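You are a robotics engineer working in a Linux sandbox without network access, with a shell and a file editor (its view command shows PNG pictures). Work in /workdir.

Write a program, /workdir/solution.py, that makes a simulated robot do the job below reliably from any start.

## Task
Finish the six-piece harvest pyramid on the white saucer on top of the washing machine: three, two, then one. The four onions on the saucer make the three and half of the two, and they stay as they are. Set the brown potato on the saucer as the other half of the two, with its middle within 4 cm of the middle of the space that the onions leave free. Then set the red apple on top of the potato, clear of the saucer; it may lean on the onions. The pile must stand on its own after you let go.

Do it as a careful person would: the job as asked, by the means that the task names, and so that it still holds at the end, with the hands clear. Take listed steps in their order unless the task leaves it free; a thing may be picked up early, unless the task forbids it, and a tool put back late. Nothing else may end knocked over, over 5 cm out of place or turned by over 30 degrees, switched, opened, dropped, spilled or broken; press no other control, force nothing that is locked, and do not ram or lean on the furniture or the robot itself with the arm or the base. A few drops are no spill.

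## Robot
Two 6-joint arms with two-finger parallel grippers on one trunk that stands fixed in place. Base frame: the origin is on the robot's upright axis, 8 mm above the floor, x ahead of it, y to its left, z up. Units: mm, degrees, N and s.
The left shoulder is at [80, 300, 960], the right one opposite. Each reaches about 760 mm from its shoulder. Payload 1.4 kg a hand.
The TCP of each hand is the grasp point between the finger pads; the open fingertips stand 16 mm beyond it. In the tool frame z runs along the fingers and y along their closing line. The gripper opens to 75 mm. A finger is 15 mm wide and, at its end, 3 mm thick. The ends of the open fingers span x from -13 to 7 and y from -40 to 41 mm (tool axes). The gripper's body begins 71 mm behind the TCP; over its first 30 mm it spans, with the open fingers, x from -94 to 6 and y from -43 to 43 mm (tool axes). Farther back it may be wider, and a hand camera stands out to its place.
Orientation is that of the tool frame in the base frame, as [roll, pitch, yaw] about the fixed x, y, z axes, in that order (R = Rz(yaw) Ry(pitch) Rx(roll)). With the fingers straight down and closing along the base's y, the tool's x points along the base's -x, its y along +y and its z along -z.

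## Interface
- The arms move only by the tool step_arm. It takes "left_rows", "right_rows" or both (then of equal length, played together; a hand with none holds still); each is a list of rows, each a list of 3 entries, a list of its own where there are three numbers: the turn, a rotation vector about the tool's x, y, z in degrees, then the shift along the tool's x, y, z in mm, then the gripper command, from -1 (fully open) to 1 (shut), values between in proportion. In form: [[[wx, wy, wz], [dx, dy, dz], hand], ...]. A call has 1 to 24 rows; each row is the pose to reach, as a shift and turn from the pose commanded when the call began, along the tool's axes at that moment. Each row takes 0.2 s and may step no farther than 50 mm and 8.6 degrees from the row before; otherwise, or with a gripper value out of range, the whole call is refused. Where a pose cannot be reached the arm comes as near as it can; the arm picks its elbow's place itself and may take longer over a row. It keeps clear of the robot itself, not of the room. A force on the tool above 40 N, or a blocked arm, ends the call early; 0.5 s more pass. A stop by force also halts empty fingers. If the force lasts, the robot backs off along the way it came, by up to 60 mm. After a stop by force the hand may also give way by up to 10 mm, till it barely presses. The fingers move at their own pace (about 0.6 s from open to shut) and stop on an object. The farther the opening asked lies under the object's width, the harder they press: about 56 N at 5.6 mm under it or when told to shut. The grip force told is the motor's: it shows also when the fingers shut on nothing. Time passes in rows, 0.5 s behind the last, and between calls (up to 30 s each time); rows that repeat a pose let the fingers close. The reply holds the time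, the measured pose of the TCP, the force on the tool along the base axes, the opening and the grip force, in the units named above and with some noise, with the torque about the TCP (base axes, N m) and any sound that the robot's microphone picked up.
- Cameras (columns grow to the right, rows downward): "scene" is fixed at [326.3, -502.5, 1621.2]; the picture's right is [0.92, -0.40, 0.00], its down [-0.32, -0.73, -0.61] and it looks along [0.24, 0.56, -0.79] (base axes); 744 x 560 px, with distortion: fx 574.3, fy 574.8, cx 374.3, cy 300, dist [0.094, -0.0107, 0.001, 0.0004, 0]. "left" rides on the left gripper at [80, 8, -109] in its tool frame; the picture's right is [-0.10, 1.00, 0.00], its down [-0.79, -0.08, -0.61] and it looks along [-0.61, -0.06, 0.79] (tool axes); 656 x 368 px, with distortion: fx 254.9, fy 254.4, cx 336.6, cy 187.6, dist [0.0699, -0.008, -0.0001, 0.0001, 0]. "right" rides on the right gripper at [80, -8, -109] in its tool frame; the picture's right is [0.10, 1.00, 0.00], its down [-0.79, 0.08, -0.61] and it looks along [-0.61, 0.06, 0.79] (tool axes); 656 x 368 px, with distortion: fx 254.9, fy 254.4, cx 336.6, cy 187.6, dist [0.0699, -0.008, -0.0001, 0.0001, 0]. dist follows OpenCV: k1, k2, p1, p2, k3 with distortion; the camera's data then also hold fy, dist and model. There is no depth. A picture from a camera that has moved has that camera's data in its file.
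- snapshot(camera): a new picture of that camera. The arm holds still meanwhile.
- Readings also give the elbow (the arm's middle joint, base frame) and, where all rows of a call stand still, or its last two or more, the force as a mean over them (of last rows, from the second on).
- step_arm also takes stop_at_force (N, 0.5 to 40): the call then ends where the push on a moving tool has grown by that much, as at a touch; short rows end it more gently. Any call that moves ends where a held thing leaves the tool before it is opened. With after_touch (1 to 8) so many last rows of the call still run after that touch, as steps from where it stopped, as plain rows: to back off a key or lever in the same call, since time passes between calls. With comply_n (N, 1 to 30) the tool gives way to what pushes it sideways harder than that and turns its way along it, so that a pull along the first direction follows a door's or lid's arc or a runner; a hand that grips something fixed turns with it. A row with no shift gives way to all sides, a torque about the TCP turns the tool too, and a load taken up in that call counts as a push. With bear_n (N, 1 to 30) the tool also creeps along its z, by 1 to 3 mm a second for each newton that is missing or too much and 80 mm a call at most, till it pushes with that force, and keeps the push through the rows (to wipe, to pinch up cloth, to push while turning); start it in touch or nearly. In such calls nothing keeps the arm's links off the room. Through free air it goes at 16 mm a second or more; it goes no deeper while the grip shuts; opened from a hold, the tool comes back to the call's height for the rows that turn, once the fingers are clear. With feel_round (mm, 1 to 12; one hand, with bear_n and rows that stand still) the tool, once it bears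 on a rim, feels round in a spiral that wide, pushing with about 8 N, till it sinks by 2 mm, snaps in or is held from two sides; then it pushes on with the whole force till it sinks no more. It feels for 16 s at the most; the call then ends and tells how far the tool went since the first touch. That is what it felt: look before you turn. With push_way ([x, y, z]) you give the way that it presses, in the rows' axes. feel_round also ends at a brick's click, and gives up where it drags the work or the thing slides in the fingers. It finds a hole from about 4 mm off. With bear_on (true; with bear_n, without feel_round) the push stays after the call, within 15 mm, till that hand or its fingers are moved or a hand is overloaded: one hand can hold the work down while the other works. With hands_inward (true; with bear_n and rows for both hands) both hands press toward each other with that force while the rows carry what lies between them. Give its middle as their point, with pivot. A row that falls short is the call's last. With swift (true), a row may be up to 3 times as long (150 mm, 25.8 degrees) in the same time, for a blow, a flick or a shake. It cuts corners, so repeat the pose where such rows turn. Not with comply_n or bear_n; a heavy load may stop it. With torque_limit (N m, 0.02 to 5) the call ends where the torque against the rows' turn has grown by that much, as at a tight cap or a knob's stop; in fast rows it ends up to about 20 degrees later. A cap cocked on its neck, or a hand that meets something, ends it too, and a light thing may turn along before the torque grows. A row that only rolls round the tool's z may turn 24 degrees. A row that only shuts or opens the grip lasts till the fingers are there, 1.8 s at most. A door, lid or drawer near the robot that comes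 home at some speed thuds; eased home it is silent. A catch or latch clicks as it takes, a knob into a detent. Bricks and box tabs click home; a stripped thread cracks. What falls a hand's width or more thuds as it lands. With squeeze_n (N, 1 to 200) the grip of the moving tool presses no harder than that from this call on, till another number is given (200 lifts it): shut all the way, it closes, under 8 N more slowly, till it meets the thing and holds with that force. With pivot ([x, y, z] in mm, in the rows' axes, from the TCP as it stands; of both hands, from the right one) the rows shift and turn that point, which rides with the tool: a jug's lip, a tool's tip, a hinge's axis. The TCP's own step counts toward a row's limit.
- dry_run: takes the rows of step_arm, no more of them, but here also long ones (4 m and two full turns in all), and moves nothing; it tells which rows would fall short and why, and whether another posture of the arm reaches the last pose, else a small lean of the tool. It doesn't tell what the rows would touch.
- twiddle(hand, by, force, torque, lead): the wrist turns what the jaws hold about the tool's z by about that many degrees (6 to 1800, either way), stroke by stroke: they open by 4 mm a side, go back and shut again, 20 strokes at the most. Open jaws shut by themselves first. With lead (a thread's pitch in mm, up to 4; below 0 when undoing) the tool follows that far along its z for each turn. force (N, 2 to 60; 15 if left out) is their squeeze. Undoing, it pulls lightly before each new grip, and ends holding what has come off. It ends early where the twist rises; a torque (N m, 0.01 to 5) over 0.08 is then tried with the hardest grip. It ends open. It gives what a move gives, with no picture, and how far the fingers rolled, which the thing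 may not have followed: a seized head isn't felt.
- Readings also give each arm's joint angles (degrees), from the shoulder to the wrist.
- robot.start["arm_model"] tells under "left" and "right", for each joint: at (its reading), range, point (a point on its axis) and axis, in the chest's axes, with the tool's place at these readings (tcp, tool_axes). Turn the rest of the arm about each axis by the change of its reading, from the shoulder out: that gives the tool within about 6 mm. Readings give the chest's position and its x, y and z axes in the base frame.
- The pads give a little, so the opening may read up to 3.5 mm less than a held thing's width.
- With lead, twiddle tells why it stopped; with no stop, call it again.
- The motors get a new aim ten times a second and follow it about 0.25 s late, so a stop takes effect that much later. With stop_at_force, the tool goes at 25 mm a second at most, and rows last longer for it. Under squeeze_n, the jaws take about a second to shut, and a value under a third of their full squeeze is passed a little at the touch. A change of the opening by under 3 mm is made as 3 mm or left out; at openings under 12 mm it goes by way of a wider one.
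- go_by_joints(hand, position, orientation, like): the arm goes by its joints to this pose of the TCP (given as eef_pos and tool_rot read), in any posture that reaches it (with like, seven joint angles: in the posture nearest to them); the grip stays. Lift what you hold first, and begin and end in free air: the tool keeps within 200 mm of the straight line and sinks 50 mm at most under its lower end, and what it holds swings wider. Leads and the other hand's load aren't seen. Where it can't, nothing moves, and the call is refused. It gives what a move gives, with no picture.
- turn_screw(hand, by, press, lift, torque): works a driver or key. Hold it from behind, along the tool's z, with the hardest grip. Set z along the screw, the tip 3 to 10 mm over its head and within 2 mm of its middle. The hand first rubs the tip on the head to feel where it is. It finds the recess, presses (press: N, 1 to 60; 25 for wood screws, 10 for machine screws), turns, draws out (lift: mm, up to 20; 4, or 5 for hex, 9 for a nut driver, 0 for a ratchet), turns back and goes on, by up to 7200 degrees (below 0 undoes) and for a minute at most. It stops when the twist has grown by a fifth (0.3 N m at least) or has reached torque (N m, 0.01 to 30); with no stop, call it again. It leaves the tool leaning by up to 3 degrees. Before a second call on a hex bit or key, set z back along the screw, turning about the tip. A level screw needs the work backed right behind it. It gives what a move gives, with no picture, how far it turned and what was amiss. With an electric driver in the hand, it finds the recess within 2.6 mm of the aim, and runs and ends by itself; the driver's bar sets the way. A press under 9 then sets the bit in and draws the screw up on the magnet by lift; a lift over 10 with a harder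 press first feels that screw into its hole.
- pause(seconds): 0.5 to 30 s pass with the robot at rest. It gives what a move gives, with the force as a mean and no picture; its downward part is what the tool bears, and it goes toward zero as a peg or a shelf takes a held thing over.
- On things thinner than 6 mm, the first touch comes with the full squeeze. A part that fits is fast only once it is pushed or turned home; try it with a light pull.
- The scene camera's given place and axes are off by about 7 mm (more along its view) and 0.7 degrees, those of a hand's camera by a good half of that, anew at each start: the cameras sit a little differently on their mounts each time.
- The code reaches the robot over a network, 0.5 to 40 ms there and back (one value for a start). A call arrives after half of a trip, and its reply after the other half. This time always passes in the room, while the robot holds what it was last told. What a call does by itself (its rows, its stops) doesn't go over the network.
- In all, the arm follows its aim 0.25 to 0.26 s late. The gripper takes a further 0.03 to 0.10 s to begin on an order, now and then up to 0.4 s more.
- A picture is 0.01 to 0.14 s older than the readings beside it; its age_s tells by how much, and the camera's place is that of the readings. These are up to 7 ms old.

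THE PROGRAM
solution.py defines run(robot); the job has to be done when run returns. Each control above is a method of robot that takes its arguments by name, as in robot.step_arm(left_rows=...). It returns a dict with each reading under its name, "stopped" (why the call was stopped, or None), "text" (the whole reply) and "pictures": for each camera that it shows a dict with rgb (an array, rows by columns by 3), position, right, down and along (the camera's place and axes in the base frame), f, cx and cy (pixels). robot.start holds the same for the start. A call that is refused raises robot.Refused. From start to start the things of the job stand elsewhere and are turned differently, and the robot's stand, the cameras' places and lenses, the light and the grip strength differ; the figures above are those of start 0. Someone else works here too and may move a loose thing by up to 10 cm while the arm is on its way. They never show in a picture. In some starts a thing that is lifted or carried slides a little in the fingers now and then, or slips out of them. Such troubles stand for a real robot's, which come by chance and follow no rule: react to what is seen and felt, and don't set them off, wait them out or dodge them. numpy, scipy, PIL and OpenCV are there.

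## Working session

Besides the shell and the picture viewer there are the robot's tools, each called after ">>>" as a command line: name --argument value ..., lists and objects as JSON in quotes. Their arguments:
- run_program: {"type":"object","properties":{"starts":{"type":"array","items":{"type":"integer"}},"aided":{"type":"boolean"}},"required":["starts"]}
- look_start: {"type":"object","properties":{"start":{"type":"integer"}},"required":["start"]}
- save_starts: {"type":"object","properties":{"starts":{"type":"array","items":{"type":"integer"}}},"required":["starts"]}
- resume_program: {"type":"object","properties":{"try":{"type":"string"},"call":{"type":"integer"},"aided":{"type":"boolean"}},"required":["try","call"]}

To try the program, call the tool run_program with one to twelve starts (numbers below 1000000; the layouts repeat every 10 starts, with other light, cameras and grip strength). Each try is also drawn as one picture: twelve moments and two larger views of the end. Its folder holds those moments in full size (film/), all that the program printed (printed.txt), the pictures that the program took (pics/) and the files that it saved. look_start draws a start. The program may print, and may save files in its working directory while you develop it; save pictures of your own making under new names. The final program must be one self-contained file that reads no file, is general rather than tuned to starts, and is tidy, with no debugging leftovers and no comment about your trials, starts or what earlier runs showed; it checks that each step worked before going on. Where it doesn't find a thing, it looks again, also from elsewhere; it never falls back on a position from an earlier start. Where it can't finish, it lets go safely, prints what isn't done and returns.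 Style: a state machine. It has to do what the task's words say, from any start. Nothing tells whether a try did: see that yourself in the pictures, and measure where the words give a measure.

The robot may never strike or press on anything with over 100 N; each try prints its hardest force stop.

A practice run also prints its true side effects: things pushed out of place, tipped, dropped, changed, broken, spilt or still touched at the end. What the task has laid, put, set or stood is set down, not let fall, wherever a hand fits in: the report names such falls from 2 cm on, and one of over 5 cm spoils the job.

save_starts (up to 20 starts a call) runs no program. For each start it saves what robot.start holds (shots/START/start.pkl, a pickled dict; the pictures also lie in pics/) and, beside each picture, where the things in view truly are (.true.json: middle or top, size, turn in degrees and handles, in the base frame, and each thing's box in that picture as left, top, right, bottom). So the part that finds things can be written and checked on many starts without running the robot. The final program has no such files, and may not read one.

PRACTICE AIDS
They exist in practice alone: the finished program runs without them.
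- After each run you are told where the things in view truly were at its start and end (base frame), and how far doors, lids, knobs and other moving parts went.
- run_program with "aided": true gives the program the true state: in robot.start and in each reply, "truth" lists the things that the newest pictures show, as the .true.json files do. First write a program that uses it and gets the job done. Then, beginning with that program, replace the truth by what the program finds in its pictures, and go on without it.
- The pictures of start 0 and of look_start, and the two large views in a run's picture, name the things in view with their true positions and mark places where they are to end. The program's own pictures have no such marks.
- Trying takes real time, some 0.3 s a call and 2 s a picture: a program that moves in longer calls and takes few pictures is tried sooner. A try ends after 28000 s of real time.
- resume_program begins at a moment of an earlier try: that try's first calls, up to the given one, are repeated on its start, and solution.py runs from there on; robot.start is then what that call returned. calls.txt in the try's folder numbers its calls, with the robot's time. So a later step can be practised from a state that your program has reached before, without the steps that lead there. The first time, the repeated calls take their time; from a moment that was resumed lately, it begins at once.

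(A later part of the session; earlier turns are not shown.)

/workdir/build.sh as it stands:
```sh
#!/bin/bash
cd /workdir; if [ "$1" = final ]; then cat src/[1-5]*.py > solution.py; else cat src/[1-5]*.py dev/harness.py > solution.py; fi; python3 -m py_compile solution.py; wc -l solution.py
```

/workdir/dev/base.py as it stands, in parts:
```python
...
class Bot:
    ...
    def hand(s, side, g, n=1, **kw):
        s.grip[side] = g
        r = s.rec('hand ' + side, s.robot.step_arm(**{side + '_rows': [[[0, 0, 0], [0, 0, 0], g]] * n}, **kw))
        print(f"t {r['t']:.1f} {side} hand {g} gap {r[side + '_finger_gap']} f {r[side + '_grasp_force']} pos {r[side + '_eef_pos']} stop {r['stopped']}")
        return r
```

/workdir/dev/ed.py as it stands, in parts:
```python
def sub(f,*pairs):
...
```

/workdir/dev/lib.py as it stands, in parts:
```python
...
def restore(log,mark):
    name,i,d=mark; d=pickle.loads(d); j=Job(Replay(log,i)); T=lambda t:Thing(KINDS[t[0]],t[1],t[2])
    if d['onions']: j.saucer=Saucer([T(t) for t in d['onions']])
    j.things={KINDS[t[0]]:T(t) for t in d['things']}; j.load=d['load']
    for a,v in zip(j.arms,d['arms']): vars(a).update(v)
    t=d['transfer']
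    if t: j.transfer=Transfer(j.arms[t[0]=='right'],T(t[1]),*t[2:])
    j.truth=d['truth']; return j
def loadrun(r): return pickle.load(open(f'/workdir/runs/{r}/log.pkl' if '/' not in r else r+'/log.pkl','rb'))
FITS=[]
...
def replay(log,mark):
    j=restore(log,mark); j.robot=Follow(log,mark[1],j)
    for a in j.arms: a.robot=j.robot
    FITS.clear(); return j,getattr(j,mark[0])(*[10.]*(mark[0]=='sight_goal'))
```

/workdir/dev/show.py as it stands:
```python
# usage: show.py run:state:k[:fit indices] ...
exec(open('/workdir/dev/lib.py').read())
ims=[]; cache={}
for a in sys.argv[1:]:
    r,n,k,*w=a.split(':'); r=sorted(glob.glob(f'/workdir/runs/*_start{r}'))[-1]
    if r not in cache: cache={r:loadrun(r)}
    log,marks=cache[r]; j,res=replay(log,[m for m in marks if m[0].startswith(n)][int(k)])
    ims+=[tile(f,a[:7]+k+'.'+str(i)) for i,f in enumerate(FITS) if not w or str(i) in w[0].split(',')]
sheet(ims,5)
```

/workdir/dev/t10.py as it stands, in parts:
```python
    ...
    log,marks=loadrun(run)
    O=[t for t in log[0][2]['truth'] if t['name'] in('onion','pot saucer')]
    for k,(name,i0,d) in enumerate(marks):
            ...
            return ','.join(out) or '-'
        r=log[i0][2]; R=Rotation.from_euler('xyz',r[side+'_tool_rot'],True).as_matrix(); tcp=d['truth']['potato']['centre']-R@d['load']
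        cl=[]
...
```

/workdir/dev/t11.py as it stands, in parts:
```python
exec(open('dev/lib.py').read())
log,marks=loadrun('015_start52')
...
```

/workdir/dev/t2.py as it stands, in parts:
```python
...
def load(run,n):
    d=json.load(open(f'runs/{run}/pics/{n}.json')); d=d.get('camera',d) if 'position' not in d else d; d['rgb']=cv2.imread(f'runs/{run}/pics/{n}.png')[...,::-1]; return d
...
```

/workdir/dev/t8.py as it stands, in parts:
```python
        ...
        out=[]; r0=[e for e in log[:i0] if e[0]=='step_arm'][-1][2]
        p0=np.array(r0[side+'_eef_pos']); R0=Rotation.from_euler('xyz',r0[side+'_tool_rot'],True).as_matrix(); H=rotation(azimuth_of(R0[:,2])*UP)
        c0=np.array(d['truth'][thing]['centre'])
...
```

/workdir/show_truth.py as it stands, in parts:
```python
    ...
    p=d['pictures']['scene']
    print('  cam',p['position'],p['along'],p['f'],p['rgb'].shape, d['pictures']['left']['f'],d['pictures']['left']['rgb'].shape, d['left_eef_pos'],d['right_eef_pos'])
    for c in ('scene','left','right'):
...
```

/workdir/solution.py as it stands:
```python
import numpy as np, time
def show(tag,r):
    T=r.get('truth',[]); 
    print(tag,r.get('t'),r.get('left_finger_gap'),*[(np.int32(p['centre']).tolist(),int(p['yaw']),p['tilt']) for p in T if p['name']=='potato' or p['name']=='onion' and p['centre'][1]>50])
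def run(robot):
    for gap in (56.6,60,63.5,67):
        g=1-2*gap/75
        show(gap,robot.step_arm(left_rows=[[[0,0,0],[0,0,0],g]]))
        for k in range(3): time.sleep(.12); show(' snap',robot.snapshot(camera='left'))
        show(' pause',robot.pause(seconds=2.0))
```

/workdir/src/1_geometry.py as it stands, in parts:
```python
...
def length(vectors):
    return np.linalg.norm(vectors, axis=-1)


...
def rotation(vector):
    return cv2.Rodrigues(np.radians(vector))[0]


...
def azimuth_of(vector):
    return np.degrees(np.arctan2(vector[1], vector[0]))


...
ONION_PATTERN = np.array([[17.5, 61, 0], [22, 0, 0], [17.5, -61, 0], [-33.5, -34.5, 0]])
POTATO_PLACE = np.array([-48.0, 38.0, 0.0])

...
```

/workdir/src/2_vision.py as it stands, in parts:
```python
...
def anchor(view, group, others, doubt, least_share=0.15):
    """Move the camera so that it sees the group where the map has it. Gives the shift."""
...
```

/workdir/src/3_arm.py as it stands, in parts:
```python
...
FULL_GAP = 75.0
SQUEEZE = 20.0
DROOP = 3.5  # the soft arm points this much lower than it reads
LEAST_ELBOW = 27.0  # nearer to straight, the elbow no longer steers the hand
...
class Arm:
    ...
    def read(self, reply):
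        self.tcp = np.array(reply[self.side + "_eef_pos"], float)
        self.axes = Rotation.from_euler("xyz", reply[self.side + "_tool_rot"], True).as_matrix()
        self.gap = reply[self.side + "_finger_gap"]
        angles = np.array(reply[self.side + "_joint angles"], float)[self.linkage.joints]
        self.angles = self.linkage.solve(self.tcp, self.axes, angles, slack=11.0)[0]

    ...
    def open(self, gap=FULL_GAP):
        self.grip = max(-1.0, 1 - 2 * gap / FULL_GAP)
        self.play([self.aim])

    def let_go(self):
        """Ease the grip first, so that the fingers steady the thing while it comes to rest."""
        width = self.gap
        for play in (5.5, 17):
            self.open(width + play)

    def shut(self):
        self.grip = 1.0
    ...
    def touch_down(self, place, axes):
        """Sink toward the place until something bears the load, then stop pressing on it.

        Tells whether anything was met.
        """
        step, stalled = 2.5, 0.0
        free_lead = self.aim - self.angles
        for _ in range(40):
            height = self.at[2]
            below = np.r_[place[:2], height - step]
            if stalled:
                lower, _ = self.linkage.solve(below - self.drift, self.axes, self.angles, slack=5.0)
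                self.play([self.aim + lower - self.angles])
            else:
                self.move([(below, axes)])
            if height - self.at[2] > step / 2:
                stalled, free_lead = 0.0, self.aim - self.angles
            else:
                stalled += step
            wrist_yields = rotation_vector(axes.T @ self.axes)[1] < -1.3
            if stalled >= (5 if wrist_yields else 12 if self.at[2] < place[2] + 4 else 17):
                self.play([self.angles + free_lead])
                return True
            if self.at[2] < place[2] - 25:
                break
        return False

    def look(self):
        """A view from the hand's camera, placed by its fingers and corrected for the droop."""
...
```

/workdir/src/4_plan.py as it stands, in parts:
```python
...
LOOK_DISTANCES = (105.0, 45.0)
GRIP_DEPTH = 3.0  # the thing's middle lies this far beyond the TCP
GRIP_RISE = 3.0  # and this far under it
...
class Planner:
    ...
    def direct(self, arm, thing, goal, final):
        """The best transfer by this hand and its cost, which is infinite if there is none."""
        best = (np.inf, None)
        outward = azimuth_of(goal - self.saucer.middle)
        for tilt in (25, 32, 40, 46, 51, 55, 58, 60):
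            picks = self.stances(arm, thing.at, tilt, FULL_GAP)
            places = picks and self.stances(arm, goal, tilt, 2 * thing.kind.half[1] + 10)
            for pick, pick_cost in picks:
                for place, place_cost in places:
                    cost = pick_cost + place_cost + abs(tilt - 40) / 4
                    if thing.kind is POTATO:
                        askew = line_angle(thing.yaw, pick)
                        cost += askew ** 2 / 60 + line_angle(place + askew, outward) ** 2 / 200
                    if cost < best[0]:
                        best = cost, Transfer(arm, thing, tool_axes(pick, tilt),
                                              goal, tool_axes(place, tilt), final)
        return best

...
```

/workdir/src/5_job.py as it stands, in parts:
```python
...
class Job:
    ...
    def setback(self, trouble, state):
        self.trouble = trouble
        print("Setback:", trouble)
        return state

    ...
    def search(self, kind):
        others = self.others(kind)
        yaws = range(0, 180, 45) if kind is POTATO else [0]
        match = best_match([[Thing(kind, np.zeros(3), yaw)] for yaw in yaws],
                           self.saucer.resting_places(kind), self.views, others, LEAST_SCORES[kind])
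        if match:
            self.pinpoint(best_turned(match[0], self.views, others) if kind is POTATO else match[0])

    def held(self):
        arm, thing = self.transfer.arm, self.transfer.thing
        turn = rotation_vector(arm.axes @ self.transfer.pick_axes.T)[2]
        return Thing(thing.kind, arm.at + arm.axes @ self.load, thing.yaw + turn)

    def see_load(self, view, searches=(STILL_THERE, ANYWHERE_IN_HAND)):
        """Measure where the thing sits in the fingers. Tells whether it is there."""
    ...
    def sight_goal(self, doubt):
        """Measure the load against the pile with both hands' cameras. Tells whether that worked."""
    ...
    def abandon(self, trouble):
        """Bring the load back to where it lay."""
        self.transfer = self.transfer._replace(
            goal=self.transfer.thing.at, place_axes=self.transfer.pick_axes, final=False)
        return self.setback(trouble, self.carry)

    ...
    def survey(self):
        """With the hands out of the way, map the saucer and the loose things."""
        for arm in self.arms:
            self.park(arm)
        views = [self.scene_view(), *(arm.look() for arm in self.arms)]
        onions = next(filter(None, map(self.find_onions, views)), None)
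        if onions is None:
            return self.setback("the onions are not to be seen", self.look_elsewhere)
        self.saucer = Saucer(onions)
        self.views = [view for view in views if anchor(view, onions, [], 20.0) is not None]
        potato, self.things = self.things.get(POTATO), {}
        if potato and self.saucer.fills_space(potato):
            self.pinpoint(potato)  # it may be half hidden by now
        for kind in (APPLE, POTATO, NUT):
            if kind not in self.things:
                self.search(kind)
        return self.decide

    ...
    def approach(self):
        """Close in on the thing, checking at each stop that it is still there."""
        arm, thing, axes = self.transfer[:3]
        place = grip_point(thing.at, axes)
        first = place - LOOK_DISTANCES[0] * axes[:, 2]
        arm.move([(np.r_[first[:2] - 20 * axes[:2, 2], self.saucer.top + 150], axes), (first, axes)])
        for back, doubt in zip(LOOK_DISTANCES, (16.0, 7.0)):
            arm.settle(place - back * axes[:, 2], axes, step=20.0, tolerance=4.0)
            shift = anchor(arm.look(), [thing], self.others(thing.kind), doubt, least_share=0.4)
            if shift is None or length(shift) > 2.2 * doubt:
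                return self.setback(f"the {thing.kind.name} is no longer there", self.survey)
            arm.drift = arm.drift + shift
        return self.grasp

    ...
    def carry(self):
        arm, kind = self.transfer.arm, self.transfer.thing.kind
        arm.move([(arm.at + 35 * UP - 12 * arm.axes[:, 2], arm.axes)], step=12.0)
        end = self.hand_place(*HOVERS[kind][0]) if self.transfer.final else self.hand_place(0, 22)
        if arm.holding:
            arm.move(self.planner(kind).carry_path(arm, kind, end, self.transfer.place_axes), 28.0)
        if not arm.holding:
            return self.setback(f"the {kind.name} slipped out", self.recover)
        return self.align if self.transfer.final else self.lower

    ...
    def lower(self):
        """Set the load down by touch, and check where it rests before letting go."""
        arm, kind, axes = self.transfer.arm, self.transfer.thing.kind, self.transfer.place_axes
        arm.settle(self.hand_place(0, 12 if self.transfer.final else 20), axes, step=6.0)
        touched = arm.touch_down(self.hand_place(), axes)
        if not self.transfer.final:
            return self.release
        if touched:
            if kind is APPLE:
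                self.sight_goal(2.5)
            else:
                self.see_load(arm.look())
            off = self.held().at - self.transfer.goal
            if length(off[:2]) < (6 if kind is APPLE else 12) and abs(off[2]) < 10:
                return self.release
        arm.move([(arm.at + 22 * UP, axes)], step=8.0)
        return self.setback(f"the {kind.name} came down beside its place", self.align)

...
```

View /workdir/pics/a.png

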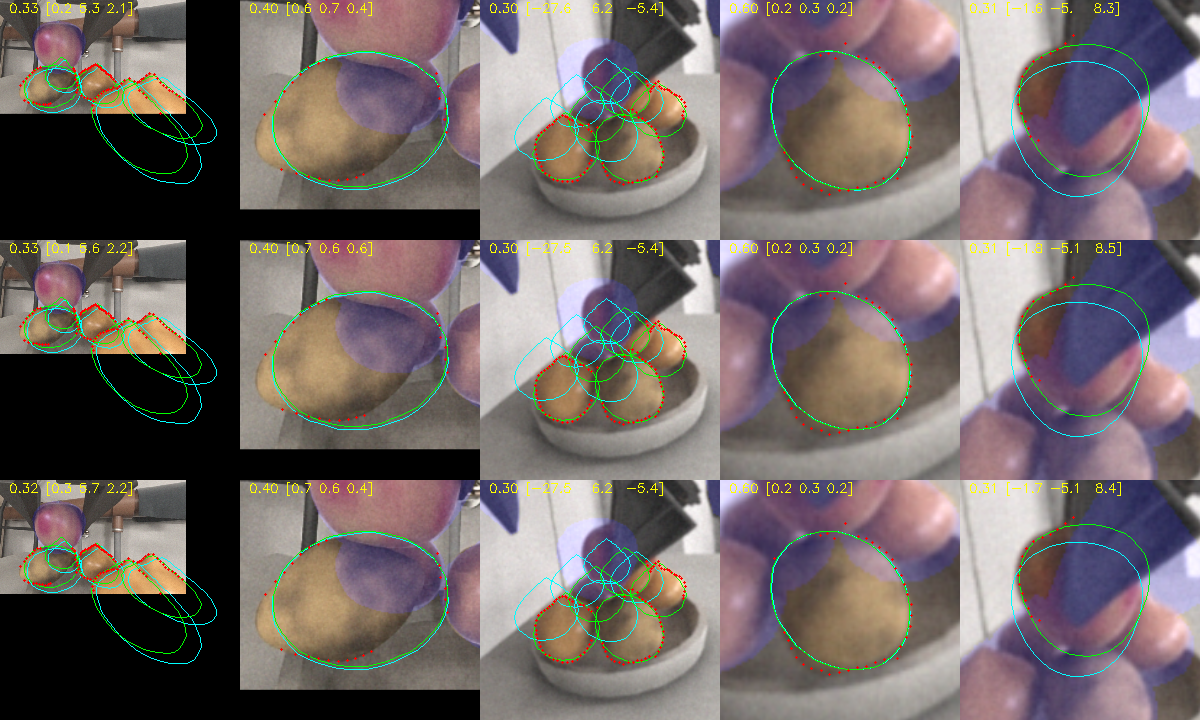

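```bash
cd /workdir && cat > dev/t12.py <<'E'
import re,glob,sys,numpy as np
np.set_printoptions(precision=1,suppress=True)
V=lambda s:np.array(s.split(),float)
for f in sorted(sum((glob.glob('runs/'+a+'*/out.txt') for a in sys.argv[1:]),[])):
    L=open(f).read().split('\n'); o=[]
    for i,l in enumerate(L):
        if 'touch' in l and 'sight' in L[i+1] and 'sight' in L[i-1]:
            d=[V(re.search(r'drift \[(.*?)\]',x)[1]) for x in (L[i-1],L[i+1])]; o.append(f"{np.linalg.norm((d[1]-d[0])[:2]):.1f}")
    print(f[14:16],*o,end='; ')
E
python3 dev/t12.py 012 013 015; cat > dev/t13.py <<'E'
exec(open('dev/lib.py').read())
D=[]
for run in sorted(sum((glob.glob('runs/'+a+'*') for a in sys.argv[1:]),[])):
    log,marks=loadrun(run)
    if any(d[0]==run[-2:] for d in D): continue
    j,_=replay(log,[m for m in marks if m[0]=='survey'][0])
    A=[f for f in FITS if len(f['group'])==4][-2:]
    true=np.array([t for t in log[0][2]['truth'] if t['name']=='pot saucer'][0]['centre'])+14*UP
    g=[pickle.loads(m[2]) for m in marks if m[0]=='grasp']
    dr=[next((d['arms'][k]['drift'] for d in g if d['transfer'][0]==s),np.full(3,np.nan)) for k,s in enumerate(('left','right'))]
    D.append((run[-2:],j.saucer.middle-true,-A[0]['r'].shift,-A[1]['r'].shift,*dr)); print(*D[-1])
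pickle.dump(D,open('dev/drifts.pkl','wb'))
E
python3 dev/t13.py 011 012 013 015
```

```text
40 3.2; 41 2.3 1.9; 42 15.8 13.3 9.5 6.2 0.6; 43 2.3 1.8; 44 6.8 2.8; 45 3.5 2.4; 46 3.6 1.9; 47 6.6 1.6; 48 6.6 2.3 12.1 1.1; 49 9.7 3.0 3.3; 50 2.1; 51 1.3; 52 0.3 2.0; 53 1.5; 54 1.6; 55 1.7; 56 1.1; 57 2.0; 58 2.7; 59 2.9; 50 0.2; 52 7.4; 55 2.1; 60 1.7; 61 3.3; 62 3.2; 64; 68 1.8; 30 [-1.3 -8.6  2.6] [10.  -1.6 -6.2] [ 1.3 12.6 12. ] [ 2.8 -5.4 -9. ] [ -4.9 -11.3  -3. ]
31 [-21.8   1.4   7.4] [1.2 2.6 6.3] [11.7  1.9 31. ] [-9.1 -1.7 -0.2] [-15.5   9.   10.9]
32 [ 0.6  8.8 16.9] [23.8 -4.1 50.5] [19.6  9.7 12.2] [27.4 -6.4 15. ] [ 1.1 14.9 12.8]
34 [3.3 6.8 3.5] [  7.4 -11.7   2.4] [ 6.8 17.9 39.6] [2.4 0.6 0.5] [nan nan nan]
35 [-18.8   7.   -8.7] [-0.8 -1.5  2.4] [-12.4  14.5 -29.8] [-19.6  10.1  -9.6] [-13.3  13.1 -22.1]
36 [5.8 3.2 5.1] [21.2 -4.6 11. ] [25.4  7.4 10.3] [-0.4 -5.1  5.7] [16.1  8.1  5.8]
37 [ -3.3 -13.1   1.6] [ 12.  -10.6 -11.4] [ 14.4 -16.2   3.9] [10.7 -7.4 -7.3] [ -5.8 -11.6   0.3]
38 [-9.8 -3.6 13.4] [  1.2 -30.8  28.1] [-6.4 12.4 -9.6] [-4.6 -6.5 11.3] [nan nan nan]
39 [-6.2  1.5 -1.4] [12.4 -9.2 11.4] [-5.9 23.5  4.7] [-5.6 -4.4  2.6] [nan nan nan]
40 [-11.  -10.4  10.9] [  4.4 -12.1   4.1] [-1.9 11.9 19.6] [ -3.1 -12.    0.7] [-12.5 -11.1   6.2]
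41 [ 10.1 -14.8   9.9] [ 20.3 -11.3  12. ] [ 39.3 -15.6  30.8] [ 12.  -19.3   3.7] [ 9.6 -9.4 15.5]
42 [4.7 3.8 1.5] [27.1 -0.  37.4] [19.9  6.7 -5.9] [ 6.8  5.2 11.5] [ 6.2  7.5 -6. ]
43 [-4.2 -3.9  4.6] [ 30.6 -12.1  34.8] [12.2 10.2 15.3] [ 0.3 -6.2 16.1] [-0.9  0.4  5.7]
44 [  3.7 -11.9  13.5] [ 10.2 -28.2  16.2] [18.8  0.1 44.3] [  5.4 -19.7   7.2] [-3.2 -2.1 26.3]
45 [ -7.4 -25.8   3.6] [ 10.8 -29.8  12.7] [  3.1  -8.8 -18.4] [ -6.2 -23.5  -0.5] [ -2.1 -25.4  -9.2]
46 [ 4.3 -3.1  6.1] [ 18.1 -10.3  13.6] [23.6  3.9  7.9] [ 2.2 -5.7  5.1] [14.1 -2.9  7.7]
47 [ 0.4 -5.4 -5.2] [ 10.4  -5.2 -23.1] [15.1 -7.  -3.6] [  4.4   0.4 -11.7] [ 2.5 -5.3 -7.5]
48 [-4.9 -9.4  6.5] [  6.3 -30.3  27.6] [ -2.    8.1 -12. ] [-4.3 -8.7  3. ] [ -6.2 -11.9  -6.1]
49 [ 8.5 -7.1 -0.7] [ 26.  -16.7   9.9] [11.4 14.   7.4] [nan nan nan] [ 20.2 -16.3  -4.3]
50 [0.7 2.4 5.8] [13.5  3.5 -4.6] [ 1.5 18.6 16.8] [ 1.2  7.8 -5.6] [ 2.6 -4.2  0.4]
51 [-13.3  -2.6  10.2] [11.8  1.4 10.4] [18.7  0.1 31.1] [-8.2 -9.5  3.8] [-8.8  4.5 14.7]
52 [-3.8 -7.4 -3.3] [ 18.8 -13.6  30.7] [16.3 -4.6 -2.9] [-3.5 -1.1  6.3] [ 3.4 -7.8 -9.2]
53 [-1.9 12.7 -1.1] [28.9  5.8 28.6] [15.9 26.1 11.1] [ 2.5  6.8 11. ] [-1.9 19.5  5.1]
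54 [-4.6 -3.4 13.4] [  2.1 -17.8  13. ] [12.6  8.1 39.8] [ -3.6 -12.4   8.4] [-12.1   4.6  27.1]
55 [  6.5 -16.2  -0.2] [ 18.3 -23.7   6.7] [ 15.8  -9.1 -15.9] [  0.4 -12.5  -4. ] [ 10.3 -13.5 -12.2]
56 [-2.2  4.1  7.3] [13.2 -2.3 11.5] [15.3 12.3  9.9] [-1.8  6.3  8.3] [4.  6.7 8.5]
57 [ 7.2 -3.2 -0.1] [ 21.1  -2.6 -14.1] [21.8 -2.6 -1.1] [ 3.4  3.8 -6. ] [ 7.7  0.2 -1.4]
58 [ 2.7 26.7  8. ] [21.2  2.  26.1] [ -3.8  38.8 -10.4] [-3.8 27.7  6.1] [ 5.3 26.1 -6.8]
59 [ 5.3 -8.8  5.5] [ 23.6 -17.2  15.8] [12.8 11.5 15.8] [  9.2 -12.5   4.1] [10.8 -7.7  7.2]
60 [-7.5 11.3 11.2] [5.3 8.5 1.3] [-3.  30.9 19.8] [-2.8 10.6 -0.1] [-7.3 11.5  7.9]
61 [-8.8  8.9  8.8] [14.1  9.2 10.9] [24.5  4.9 32.9] [-4.1  6.9  2.8] [-1.9 15.7 14.8]
62 [-8.6 -4.   4.1] [12.7 -9.5 33.4] [10.8  2.9 -4.3] [-14.4 -10.9  14.2] [-4.2  5.7 -2.5]
64 [ -3.7 -34.9   8.3] [  4.3 -49.3  11.1] [ 15.8 -22.2  37.3] [nan nan nan] [nan nan nan]
68 [ 8.2 15.1 -4.9] [ 8.6 -1.   4.2] [  3.8  19.3 -21.3] [ 6.5  8.4 -4.8] [  8.5  14.4 -17.9]
```

```bash
cd /workdir && cat > dev/t14.py <<'E'
exec(open('dev/lib.py').read())
for run in sorted(glob.glob('runs/*/log.pkl')):
    try: log=pickle.load(open(run,'rb'))
    except Exception as e: continue
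    if isinstance(log,tuple): log=log[0]
    last={}; out=[]; hands=[]; rel={}
    try:
      for i,e in enumerate(log):
        r=e[2]
        if 'left_eef_pos' in r: prev=hands; hands=[np.array(r[s+'_eef_pos']) for s in('left','right')]
        for t in r.get('truth') or []:
            if t['name'] in('onion',) or 'centre' not in t: continue
            c=np.array(t['centre'])
            if t['name'] in last and length(c-last[t['name']])>6 and min(length(h-x) for h in hands+prev for x in (c,last[t['name']]))>60: out.append(f"{i} {t['name']} {c-last[t['name']]}")
            last[t['name']]=c
            if 'left_eef_pos' in r and t['name'] in('apple','potato'):
              for s,h in zip(('left','right'),hands):
                k=s,t['name']
                if length(h-c)<45 and r[s+'_grasp_force']>5:
                    v=(c-h)@Rotation.from_euler('xyz',r[s+'_tool_rot'],True).as_matrix()
                    if k in rel and length(v-rel[k][0])>5+.03*length(h-rel[k][1]): out.append(f"{i} slide {t['name']} {v-rel[k][0]}")
                    rel[k]=v,h
                else: rel.pop(k,None)
    except Exception as e: out.append(repr(e))
    if out: print(run[5:16],out[:4])
E
python3 dev/t14.py
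```

```text
002_start0/ ["IndexError('tuple index out of range')"]
003_start3/ ["IndexError('tuple index out of range')"]
004_start3/ ["IndexError('tuple index out of range')"]
006_start19 ["IndexError('tuple index out of range')"]
006_start9/ ["IndexError('tuple index out of range')"]
007_start19 ["IndexError('tuple index out of range')"]
007_start29 ["IndexError('tuple index out of range')"]
007_start9/ ["IndexError('tuple index out of range')"]
008_start19 ["IndexError('tuple index out of range')"]
008_start29 ["IndexError('tuple index out of range')"]
008_start9/ ["IndexError('tuple index out of range')"]
009_start8/ ["IndexError('tuple index out of range')"]
010_start20 ['25 slide potato [10.5 -2.3 -0.3]', '31 slide potato [-9.7  3.2  2. ]', '37 slide potato [ 9.1 -4.7 -2.2]', '42 slide potato [-9.2  2.6  1.6]']
011_start35 ['84 potato [-28. -28.   2.]', '85 potato [ 3.  7. -2.]', '85 apple [-135.  117.  -31.]']
012_start40 ['167 potato [-6. -4.  3.]', '168 potato [ 6.  4. -3.]']
013_start50 ['110 apple [-279. -462. -739.]', '111 apple [  -21. -1506.   -40.]']
013_start52 ['78 potato [-3. -9.  4.]', '79 potato [-14.  -4.  -3.]', '79 apple [-77.  17.  -4.]', '113 apple [-934.  549. -849.]']
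013_start55 ['41 potato [-6. -1. -1.]']
015_start52 ['77 potato [-7.  9. -1.]']
```

```bash
cd /workdir && cat > dev/t15.py <<'E'
exec(open('dev/lib.py').read())
np.set_printoptions(precision=2)
D={}
for run in sorted(sum((glob.glob('runs/'+a+'*') for a in sys.argv[1:]),[])):
    log,marks=loadrun(run)
    for n,i,d in marks:
        if n in('grasp','lower','release'):
            d=pickle.loads(d); a=d['arms'][d['transfer'][0]=='right']; D.setdefault((n,d['transfer'][1][0]),[]).append(a['aim']-a['angles'])
for k,v in sorted(D.items()): print(k,np.mean(v,0),np.std(v,0),np.array(v)[:,3].round(1))
E
python3 dev/t15.py 015;python3 dev/t15.py 013
```

```text
('grasp', 'apple') [ 0.02  0.68 -0.68  0.1   0.02 -0.09] [0.22 0.31 0.39 0.5  0.33 0.3 ] [ 1.1 -0.2  0.4 -0.3 -0.7  0.3 -0.1 -0.2 -0.2  0.5  0.6]
('grasp', 'potato') [ 0.11  0.43 -0.48 -0.39  0.2   0.12] [0.16 0.51 0.29 0.27 0.21 0.15] [ 0.  -0.6 -0.6 -0.6 -0.5  0.  -0.6]
('lower', 'apple') [ 0.01 -0.21 -0.94 -1.08 -0.04  0.04] [0.18 0.86 0.8  0.82 0.2  0.24] [-2.3  0.1 -0.8 -0.7 -2.2  0.  -1.9 -1.2 -0.4 -1.4]
('lower', 'potato') [ 0.01  0.12 -0.85 -1.21  0.2  -0.  ] [0.18 0.65 0.79 0.58 0.22 0.22] [-1.  -1.6 -1.2  0.1 -1.6 -1.6 -1.5]
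('release', 'apple') [ 0.06 -0.34 -0.17 -1.34  0.    0.09] [0.11 0.64 0.43 0.74 0.16 0.16] [-2.8 -1.4 -1.1  0.2 -1.6 -0.6 -2.  -1.4 -1.8 -1.3 -0.9]
('release', 'potato') [-0.05  0.09 -0.05 -1.02  0.09 -0.05] [0.09 0.3  0.24 0.47 0.14 0.12] [-1.4 -1.4 -0.3 -0.8 -0.3 -1.4 -1.4]
('grasp', 'apple') [ 0.    0.69 -0.48 -0.24  0.   -0.  ] [0.22 0.25 0.47 0.62 0.33 0.31] [ 0.9 -0.5 -1.  -1.   1.  -0.3 -1.   0.3 -0.3 -0.5 -0.4 -0.7  0.6 -0.2 -0.3]
('grasp', 'potato') [-0.01  0.63 -0.4  -0.26 -0.1  -0.04] [0.24 0.41 0.5  0.46 0.4  0.34] [-0.1 -0.7 -0.8 -0.4  0.5 -0.7 -0.5 -0.3  0.6 -0.3]
('lower', 'apple') [ 0.01 -0.33 -0.72 -1.14 -0.05 -0.02] [0.21 0.76 0.65 0.68 0.21 0.27] [-2.2 -0.  -2.2 -1.9 -0.9 -0.8 -0.7 -0.9 -1.3 -0.1 -0.5 -1.1 -1.7 -1.8 -1. ]
('lower', 'potato') [ 0.05  0.3  -1.03 -1.33  0.05 -0.05] [0.23 0.18 0.22 0.33 0.39 0.3 ] [-0.8 -1.2 -1.3 -1.5 -1.2 -1.8 -0.8 -1.6 -1.3 -1.8 -1.4]
('release', 'apple') [-0.04 -0.19  0.6  -0.68 -0.06 -0.03] [0.1  0.54 0.27 0.66 0.25 0.15] [-1.7 -1.2 -1.1 -1.3 -0.2  0.3 -0.4 -1.  -0.8  0.7 -0.6 -0.9 -1.  -1.3  0.2]
('release', 'potato') [ 0.01  0.02  0.64 -0.12  0.    0.07] [0.07 0.47 0.38 0.61 0.25 0.15] [-0.5 -1.4 -0.1 -0.4  1.  -0.1 -0.1 -0.4  0.5  0.3]
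```

```bash
cd /workdir && cat > dev/t16.py <<'E'
exec(open('dev/lib.py').read())
D=[]
for run in sorted(sum((glob.glob('runs/'+a+'*') for a in sys.argv[1:]),[])):
    log,marks=loadrun(run)
    for k,(n,i,d) in enumerate(marks):
        if n!='release': continue
        j=restore(log,marks[k]); t=j.transfer
        if not t.final or t.thing.kind is not APPLE or marks[k-1][0]!='sight_goal': continue
        H=rotation(azimuth_of(t.place_axes[:,2])*UP); c=lambda T,n:np.array(T[n]['centre']); T=j.truth; T2=pickle.loads(marks[k+1][2])['truth']
        D.append([(j.held().at-t.goal)@H,(c(T,'apple')-c(T,'potato')-54*UP)@H,(c(T2,'apple')-c(T2,'potato')-54*UP)@H,(c(T2,'apple')-c(T2,'potato')-54*UP)@rotation(T2['potato']['yaw']*UP)])
        print(run[-2:],t.arm.side[0],'est',D[-1][0],'true',D[-1][1],'after',D[-1][2],'in potato axes',D[-1][3],'tilt',T['apple']['tilt'])
        if length(D[-1][2])>20: D.pop()
print(np.mean(D,0),np.std(D,0))
E
python3 dev/t16.py 013 015
```

```text
50 l est [ 2.2  1.3 -0.2] true [ -6.2 -12.    1. ] after [-377.9 -717.  -884. ] in potato axes [-202.9 -784.6 -884. ] tilt 1
51 l est [ 0.5  1.2 -2.7] true [-0.3  0.9  0. ] after [2.8 0.9 0. ] in potato axes [2.5 1.7 0. ] tilt 1
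52 r est [ 2.5  0.3 -3.9] true [-12.8   2.2   0. ] after [-198.4  107.3  -75. ] in potato axes [-172.6 -145.2  -75. ] tilt 2
52 l est [2.3 0.3 7.2] true [-6.  10.4  1. ] after [-1263.2  -276.6  -920. ] in potato axes [-1241.1  -363.1  -920. ] tilt 2
53 r est [ 2.6  1.1 -2.3] true [0.6 2.2 0. ] after [0.6 2.2 0. ] in potato axes [-1.7  1.4  0. ] tilt 0
54 l est [ 2.7  2.  -1.5] true [ 1.3 -0.6  0. ] after [ 1.3 -0.6  0. ] in potato axes [ 1.2 -0.8  0. ] tilt 0
55 r est [ 1.6 -0.1 -3.7] true [ 0.2 -1.4  1. ] after [-0.6 -0.8  1. ] in potato axes [-0.4  0.9  1. ] tilt 1
56 r est [ 1.9  0.9 -2.3] true [-5.  0.  0.] after [-3.6  0.2  0. ] in potato axes [-1.3 -3.4  0. ] tilt 1
57 r est [ 2.6  1.1 -2.6] true [ 2.8 -1.1  1. ] after [ 3.4 -2.4  0. ] in potato axes [-4.1  0.1  0. ] tilt 2
58 l est [ 2.8  2.  -2.1] true [0. 0. 1.] after [ 2.2 -0.5  0. ] in potato axes [2.2 0.4 0. ] tilt 1
59 r est [ 0.2 -0.1 -2.4] true [ 0.9 -2.   1. ] after [ 0.9 -2.   0. ] in potato axes [-2.   0.9  0. ] tilt 2
50 l est [ 3.4 -0.1 -1. ] true [ 0.7 -1.9  1. ] after [ 2.  -2.5  0. ] in potato axes [ 2.5 -1.9  0. ] tilt 2
52 r est [ 0.8 -2.5 -5.7] true [ -1.5 -13.3   2. ] after [-16.9 -42.7 -18. ] in potato axes [ 37.3 -26.8 -18. ] tilt 2
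55 r est [ 0.3  0.5 -2.8] true [-0.5 -0.9  0. ] after [-0.5 -0.9  0. ] in potato axes [-0.5  0.9  0. ] tilt 1
60 l est [-0.4 -0.2 -2. ] true [-1.3 -1.8  1. ] after [ 1.4 -2.7  0. ] in potato axes [ 1.7 -2.5  0. ] tilt 2
61 l est [ 1.   2.3 -3.5] true [-0.3  1.   1. ] after [0.7 1.2 0. ] in potato axes [0.6 1.3 0. ] tilt 1
62 r est [ 1.3  0.7 -3.5] true [-1.9 -1.1  0. ] after [-0.3 -2.2  0. ] in potato axes [ 2.  -1.1  0. ] tilt 1
68 r est [-1.1  0.6 -0.8] true [-7.8 -0.6  0. ] after [-7.8 -0.6  0. ] in potato axes [-2.7 -7.3  0. ] tilt 1
[[ 1.4  0.8 -2.4]
 [-0.8 -0.5  0.5]
 [ 0.2 -0.8  0.1]
 [-0.  -0.7  0.1]] [[1.3 0.8 0.9]
 [2.6 1.2 0.5]
 [2.8 1.4 0.3]
 [2.1 2.4 0.3]]
```

```bash
cd /workdir && grep -E "survey|sight|plan" runs/015_start68/out.txt | cut -c1-200 | tail -7; grep -E "survey|sight|plan" runs/013_start56/out.txt | cut -c1-200 | tail -6; python3 dev/show.py 68:sight:-2:1,2,3,4,5 68:sight:-1:1,2,3,4,5 56:sight:-2:1,2,3,4,5 56:sight:-1:1,2,3,4,5
```

```text
[27 t31]   sight True [-65.7  39.9  74.4] ERR [ 1.3 -6.1  1.4] drift [ 9.9 13.8 -5.9] load [ 0.6 -0.7  3.9]
[48 t52] survey 3 saucer [649.4  52.5 883.8] apple [  -4.3 -230.5   30.7] y0 potato [-47.5  33.6  50.5] y152 nut [107.8 174.5  14.5] y0  TRUE p [-48.  38.  51.] y-30 t0 a [  -8. -232.   31.] y106 t0 [
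[48 t52] plan right apple tilt 60 az 12 -> 35 [601.9  86.1 960.3] True
[63 t72]   sight True [-14.  -23.5  79.8] ERR [8.  7.5 0.8] drift [ 19.1   8.8 -21.6] load [ 3.6 -0.2  2.4]
[66 t74]   sight True [-1.7 -1.3 64.7] ERR [ 6.3  5.7 -0.3] drift [ 17.1   6.9 -23.3] load [ 3.7 -0.2  2.2]
[76 t81]   sight True [-1.2 -0.2 53.2] ERR [ 4.8  4.8 -0.8] drift [ 15.7   5.8 -23.8] load [ 3.7 -0.1  2.1]
[85 t92] survey 3 saucer [649.   51.4 884.5] potato [-46.8  32.   49.7] y154 apple [-50.6  30.8 103.9] y0 nut [107.8 174.8  14.6] y0  TRUE p [-48.  38.  51.] y-30 t0 a [-54.  33. 105.] y130 t0 [-3.   
[46 t53] survey 3 saucer [519.9 -30.  874.9] apple [-101.2 -248.7   31.4] y-0 potato [-43.   44.6  49. ] y146 nut [143.3 152.4  13.5] y0  TRUE p [-43.  45.  51.] y-36 t0 a [-105. -251.   31.] y127 t0 
[46 t53] plan right apple tilt 40 az 3 -> 37 [476.9  14.6 949.9] True
[61 t73]   sight True [-24.4 -19.4  72.8] ERR [ 5.6  4.6 -1.2] drift [4.3 4.4 2.1] load [ 2.  -0.2  4.9]
[64 t75]   sight True [-0.5 -0.9 67.8] ERR [ 5.5  4.1 -3.2] drift [4.5 4.5 0.4] load [ 1.7 -0.   4.7]
[75 t83]   sight True [ 0.9  1.9 51.7] ERR [ 4.9  4.9 -2.3] drift [3.4 4.3 0.7] load [2.2 0.1 5. ]
[83 t94] survey 3 saucer [520.6 -31.6 874.6] potato [-42.7  43.9  48.7] y144 apple [-43.4  45.3 103.1] y-0 nut [143.5 155.8  13.1] y-0  TRUE p [-43.  45.  51.] y-36 t0 a [-46.  43. 105.] y160 t0 [-0.8
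```

View /workdir/pics/a.png

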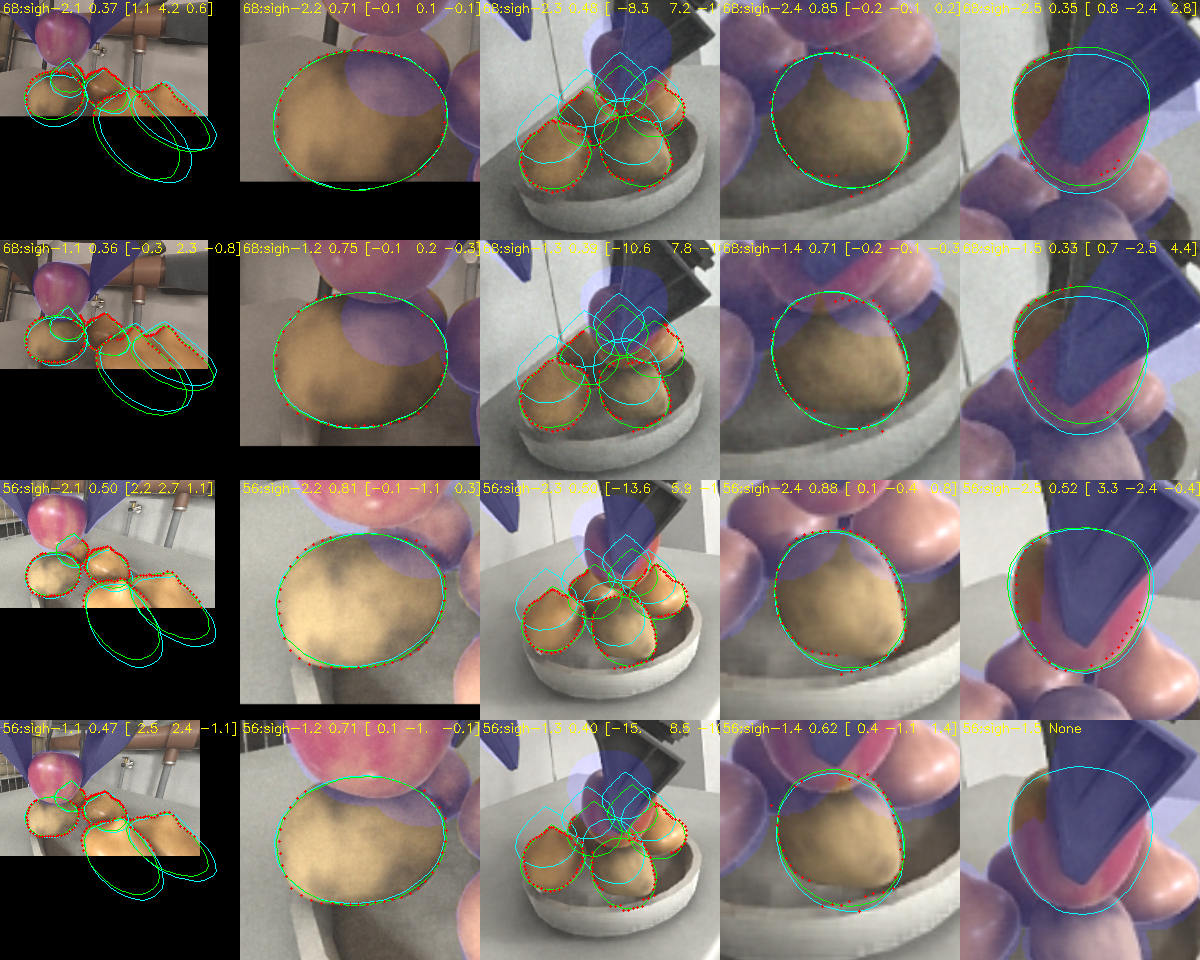

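```bash
cd /workdir && cat dev/ed.py && python3 - <<'E'
exec(open('dev/ed.py').read())
sub(1,"[-48.0, 38.0, 0.0]","[-52.0, 38.0, 0.0]")
sub(4,"GRIP_DEPTH = 3.0","GRIP_DEPTH = 4.0","2 * thing.kind.half[1] + 10","2 * thing.kind.half[1] + RELEASE_PLAY")
sub(3,"SQUEEZE = 20.0\n","RELEASE_PLAY = 13.0  # the fingers open by no more than this among the onions\nSQUEEZE = 20.0\n",
'''    def let_go(self):
        """Ease the grip first, so that the fingers steady the thing while it comes to rest."""
        width = self.gap
        for play in (5.5, 17):
            self.open(width + play)

''','',
"        free_lead = self.aim - self.angles\n        for _ in range(40):","        for _ in range(40):",
'''            if height - self.at[2] > step / 2:
                stalled, free_lead = 0.0, self.aim - self.angles
            else:
                stalled += step
''','''            stalled = 0.0 if height - self.at[2] > step / 2 else stalled + step
''',"self.play([self.angles + free_lead])","self.play([self.angles])")
sub(5,'''        if arm.holding:
            arm.let_go()
        else:
            arm.open()
''','''        arm.open(arm.gap + RELEASE_PLAY if arm.holding else FULL_GAP)
''',
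'''        self.views = [view for view in views if anchor(view, onions, [], 20.0) is not None]
''','''        shifts = [anchor(view, onions, [], 25.0) for view in views]
        self.views = [view for view, shift in zip(views, shifts) if shift is not None]
        if self.transfer is None and self.views == views:
            for arm in self.arms:  # sideways, the two hands' own errors cancel
                arm.drift = arm.drift + (shifts[1] + shifts[2]) * [0, 0.5, 0]
''',
'''        for back, doubt in zip(LOOK_DISTANCES, (16.0, 7.0)):
''','''        for back, doubt, limit in zip(LOOK_DISTANCES, (17.0, 7.0), (24.0, 13.0)):
''',
'''            if shift is None or length(shift) > 2.2 * doubt:
                return self.setback(f"the {thing.kind.name} is no longer there", self.survey)
            arm.drift = arm.drift + shift
''','''            if shift is None:
                return self.setback(f"the {thing.kind.name} is no longer there", self.survey)
            if length(shift[:2]) > limit:
                arm.drift = arm.drift + shift / 3  # the hand may be off as well as the thing
                return self.setback(f"the {thing.kind.name} seems to have moved", self.survey)
            arm.drift = arm.drift + shift
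''',
'''        if touched:
            if kind is APPLE:
                self.sight_goal(2.5)
            else:
                self.see_load(arm.look())
''','''        if touched:
            drift = arm.drift
            if kind is POTATO:
                self.see_load(arm.look())
            elif not self.sight_goal(2.5) or length((arm.drift - drift)[:2]) > 5.5:
                return self.abandon("the potato gave way under the apple")
''')
E
./build.sh
```

```text
def sub(f,*pairs):
    import glob
    f=glob.glob(f'/workdir/src/{f}_*.py')[0] if isinstance(f,int) else f
    s=open(f).read()
    for a,b in zip(pairs[::2],pairs[1::2]):
        if isinstance(a,tuple):
            assert s.count(a[0])==1,(a[0],s.count(a[0])); i=s.index(a[0]); j=s.index(a[1],i+1) if a[1] else len(s); s=s[:i]+b+s[j:]
        else:
            assert s.count(a)==1,(a,s.count(a)); s=s.replace(a,b)
    open(f,'w').write(s)
1055 solution.py
```

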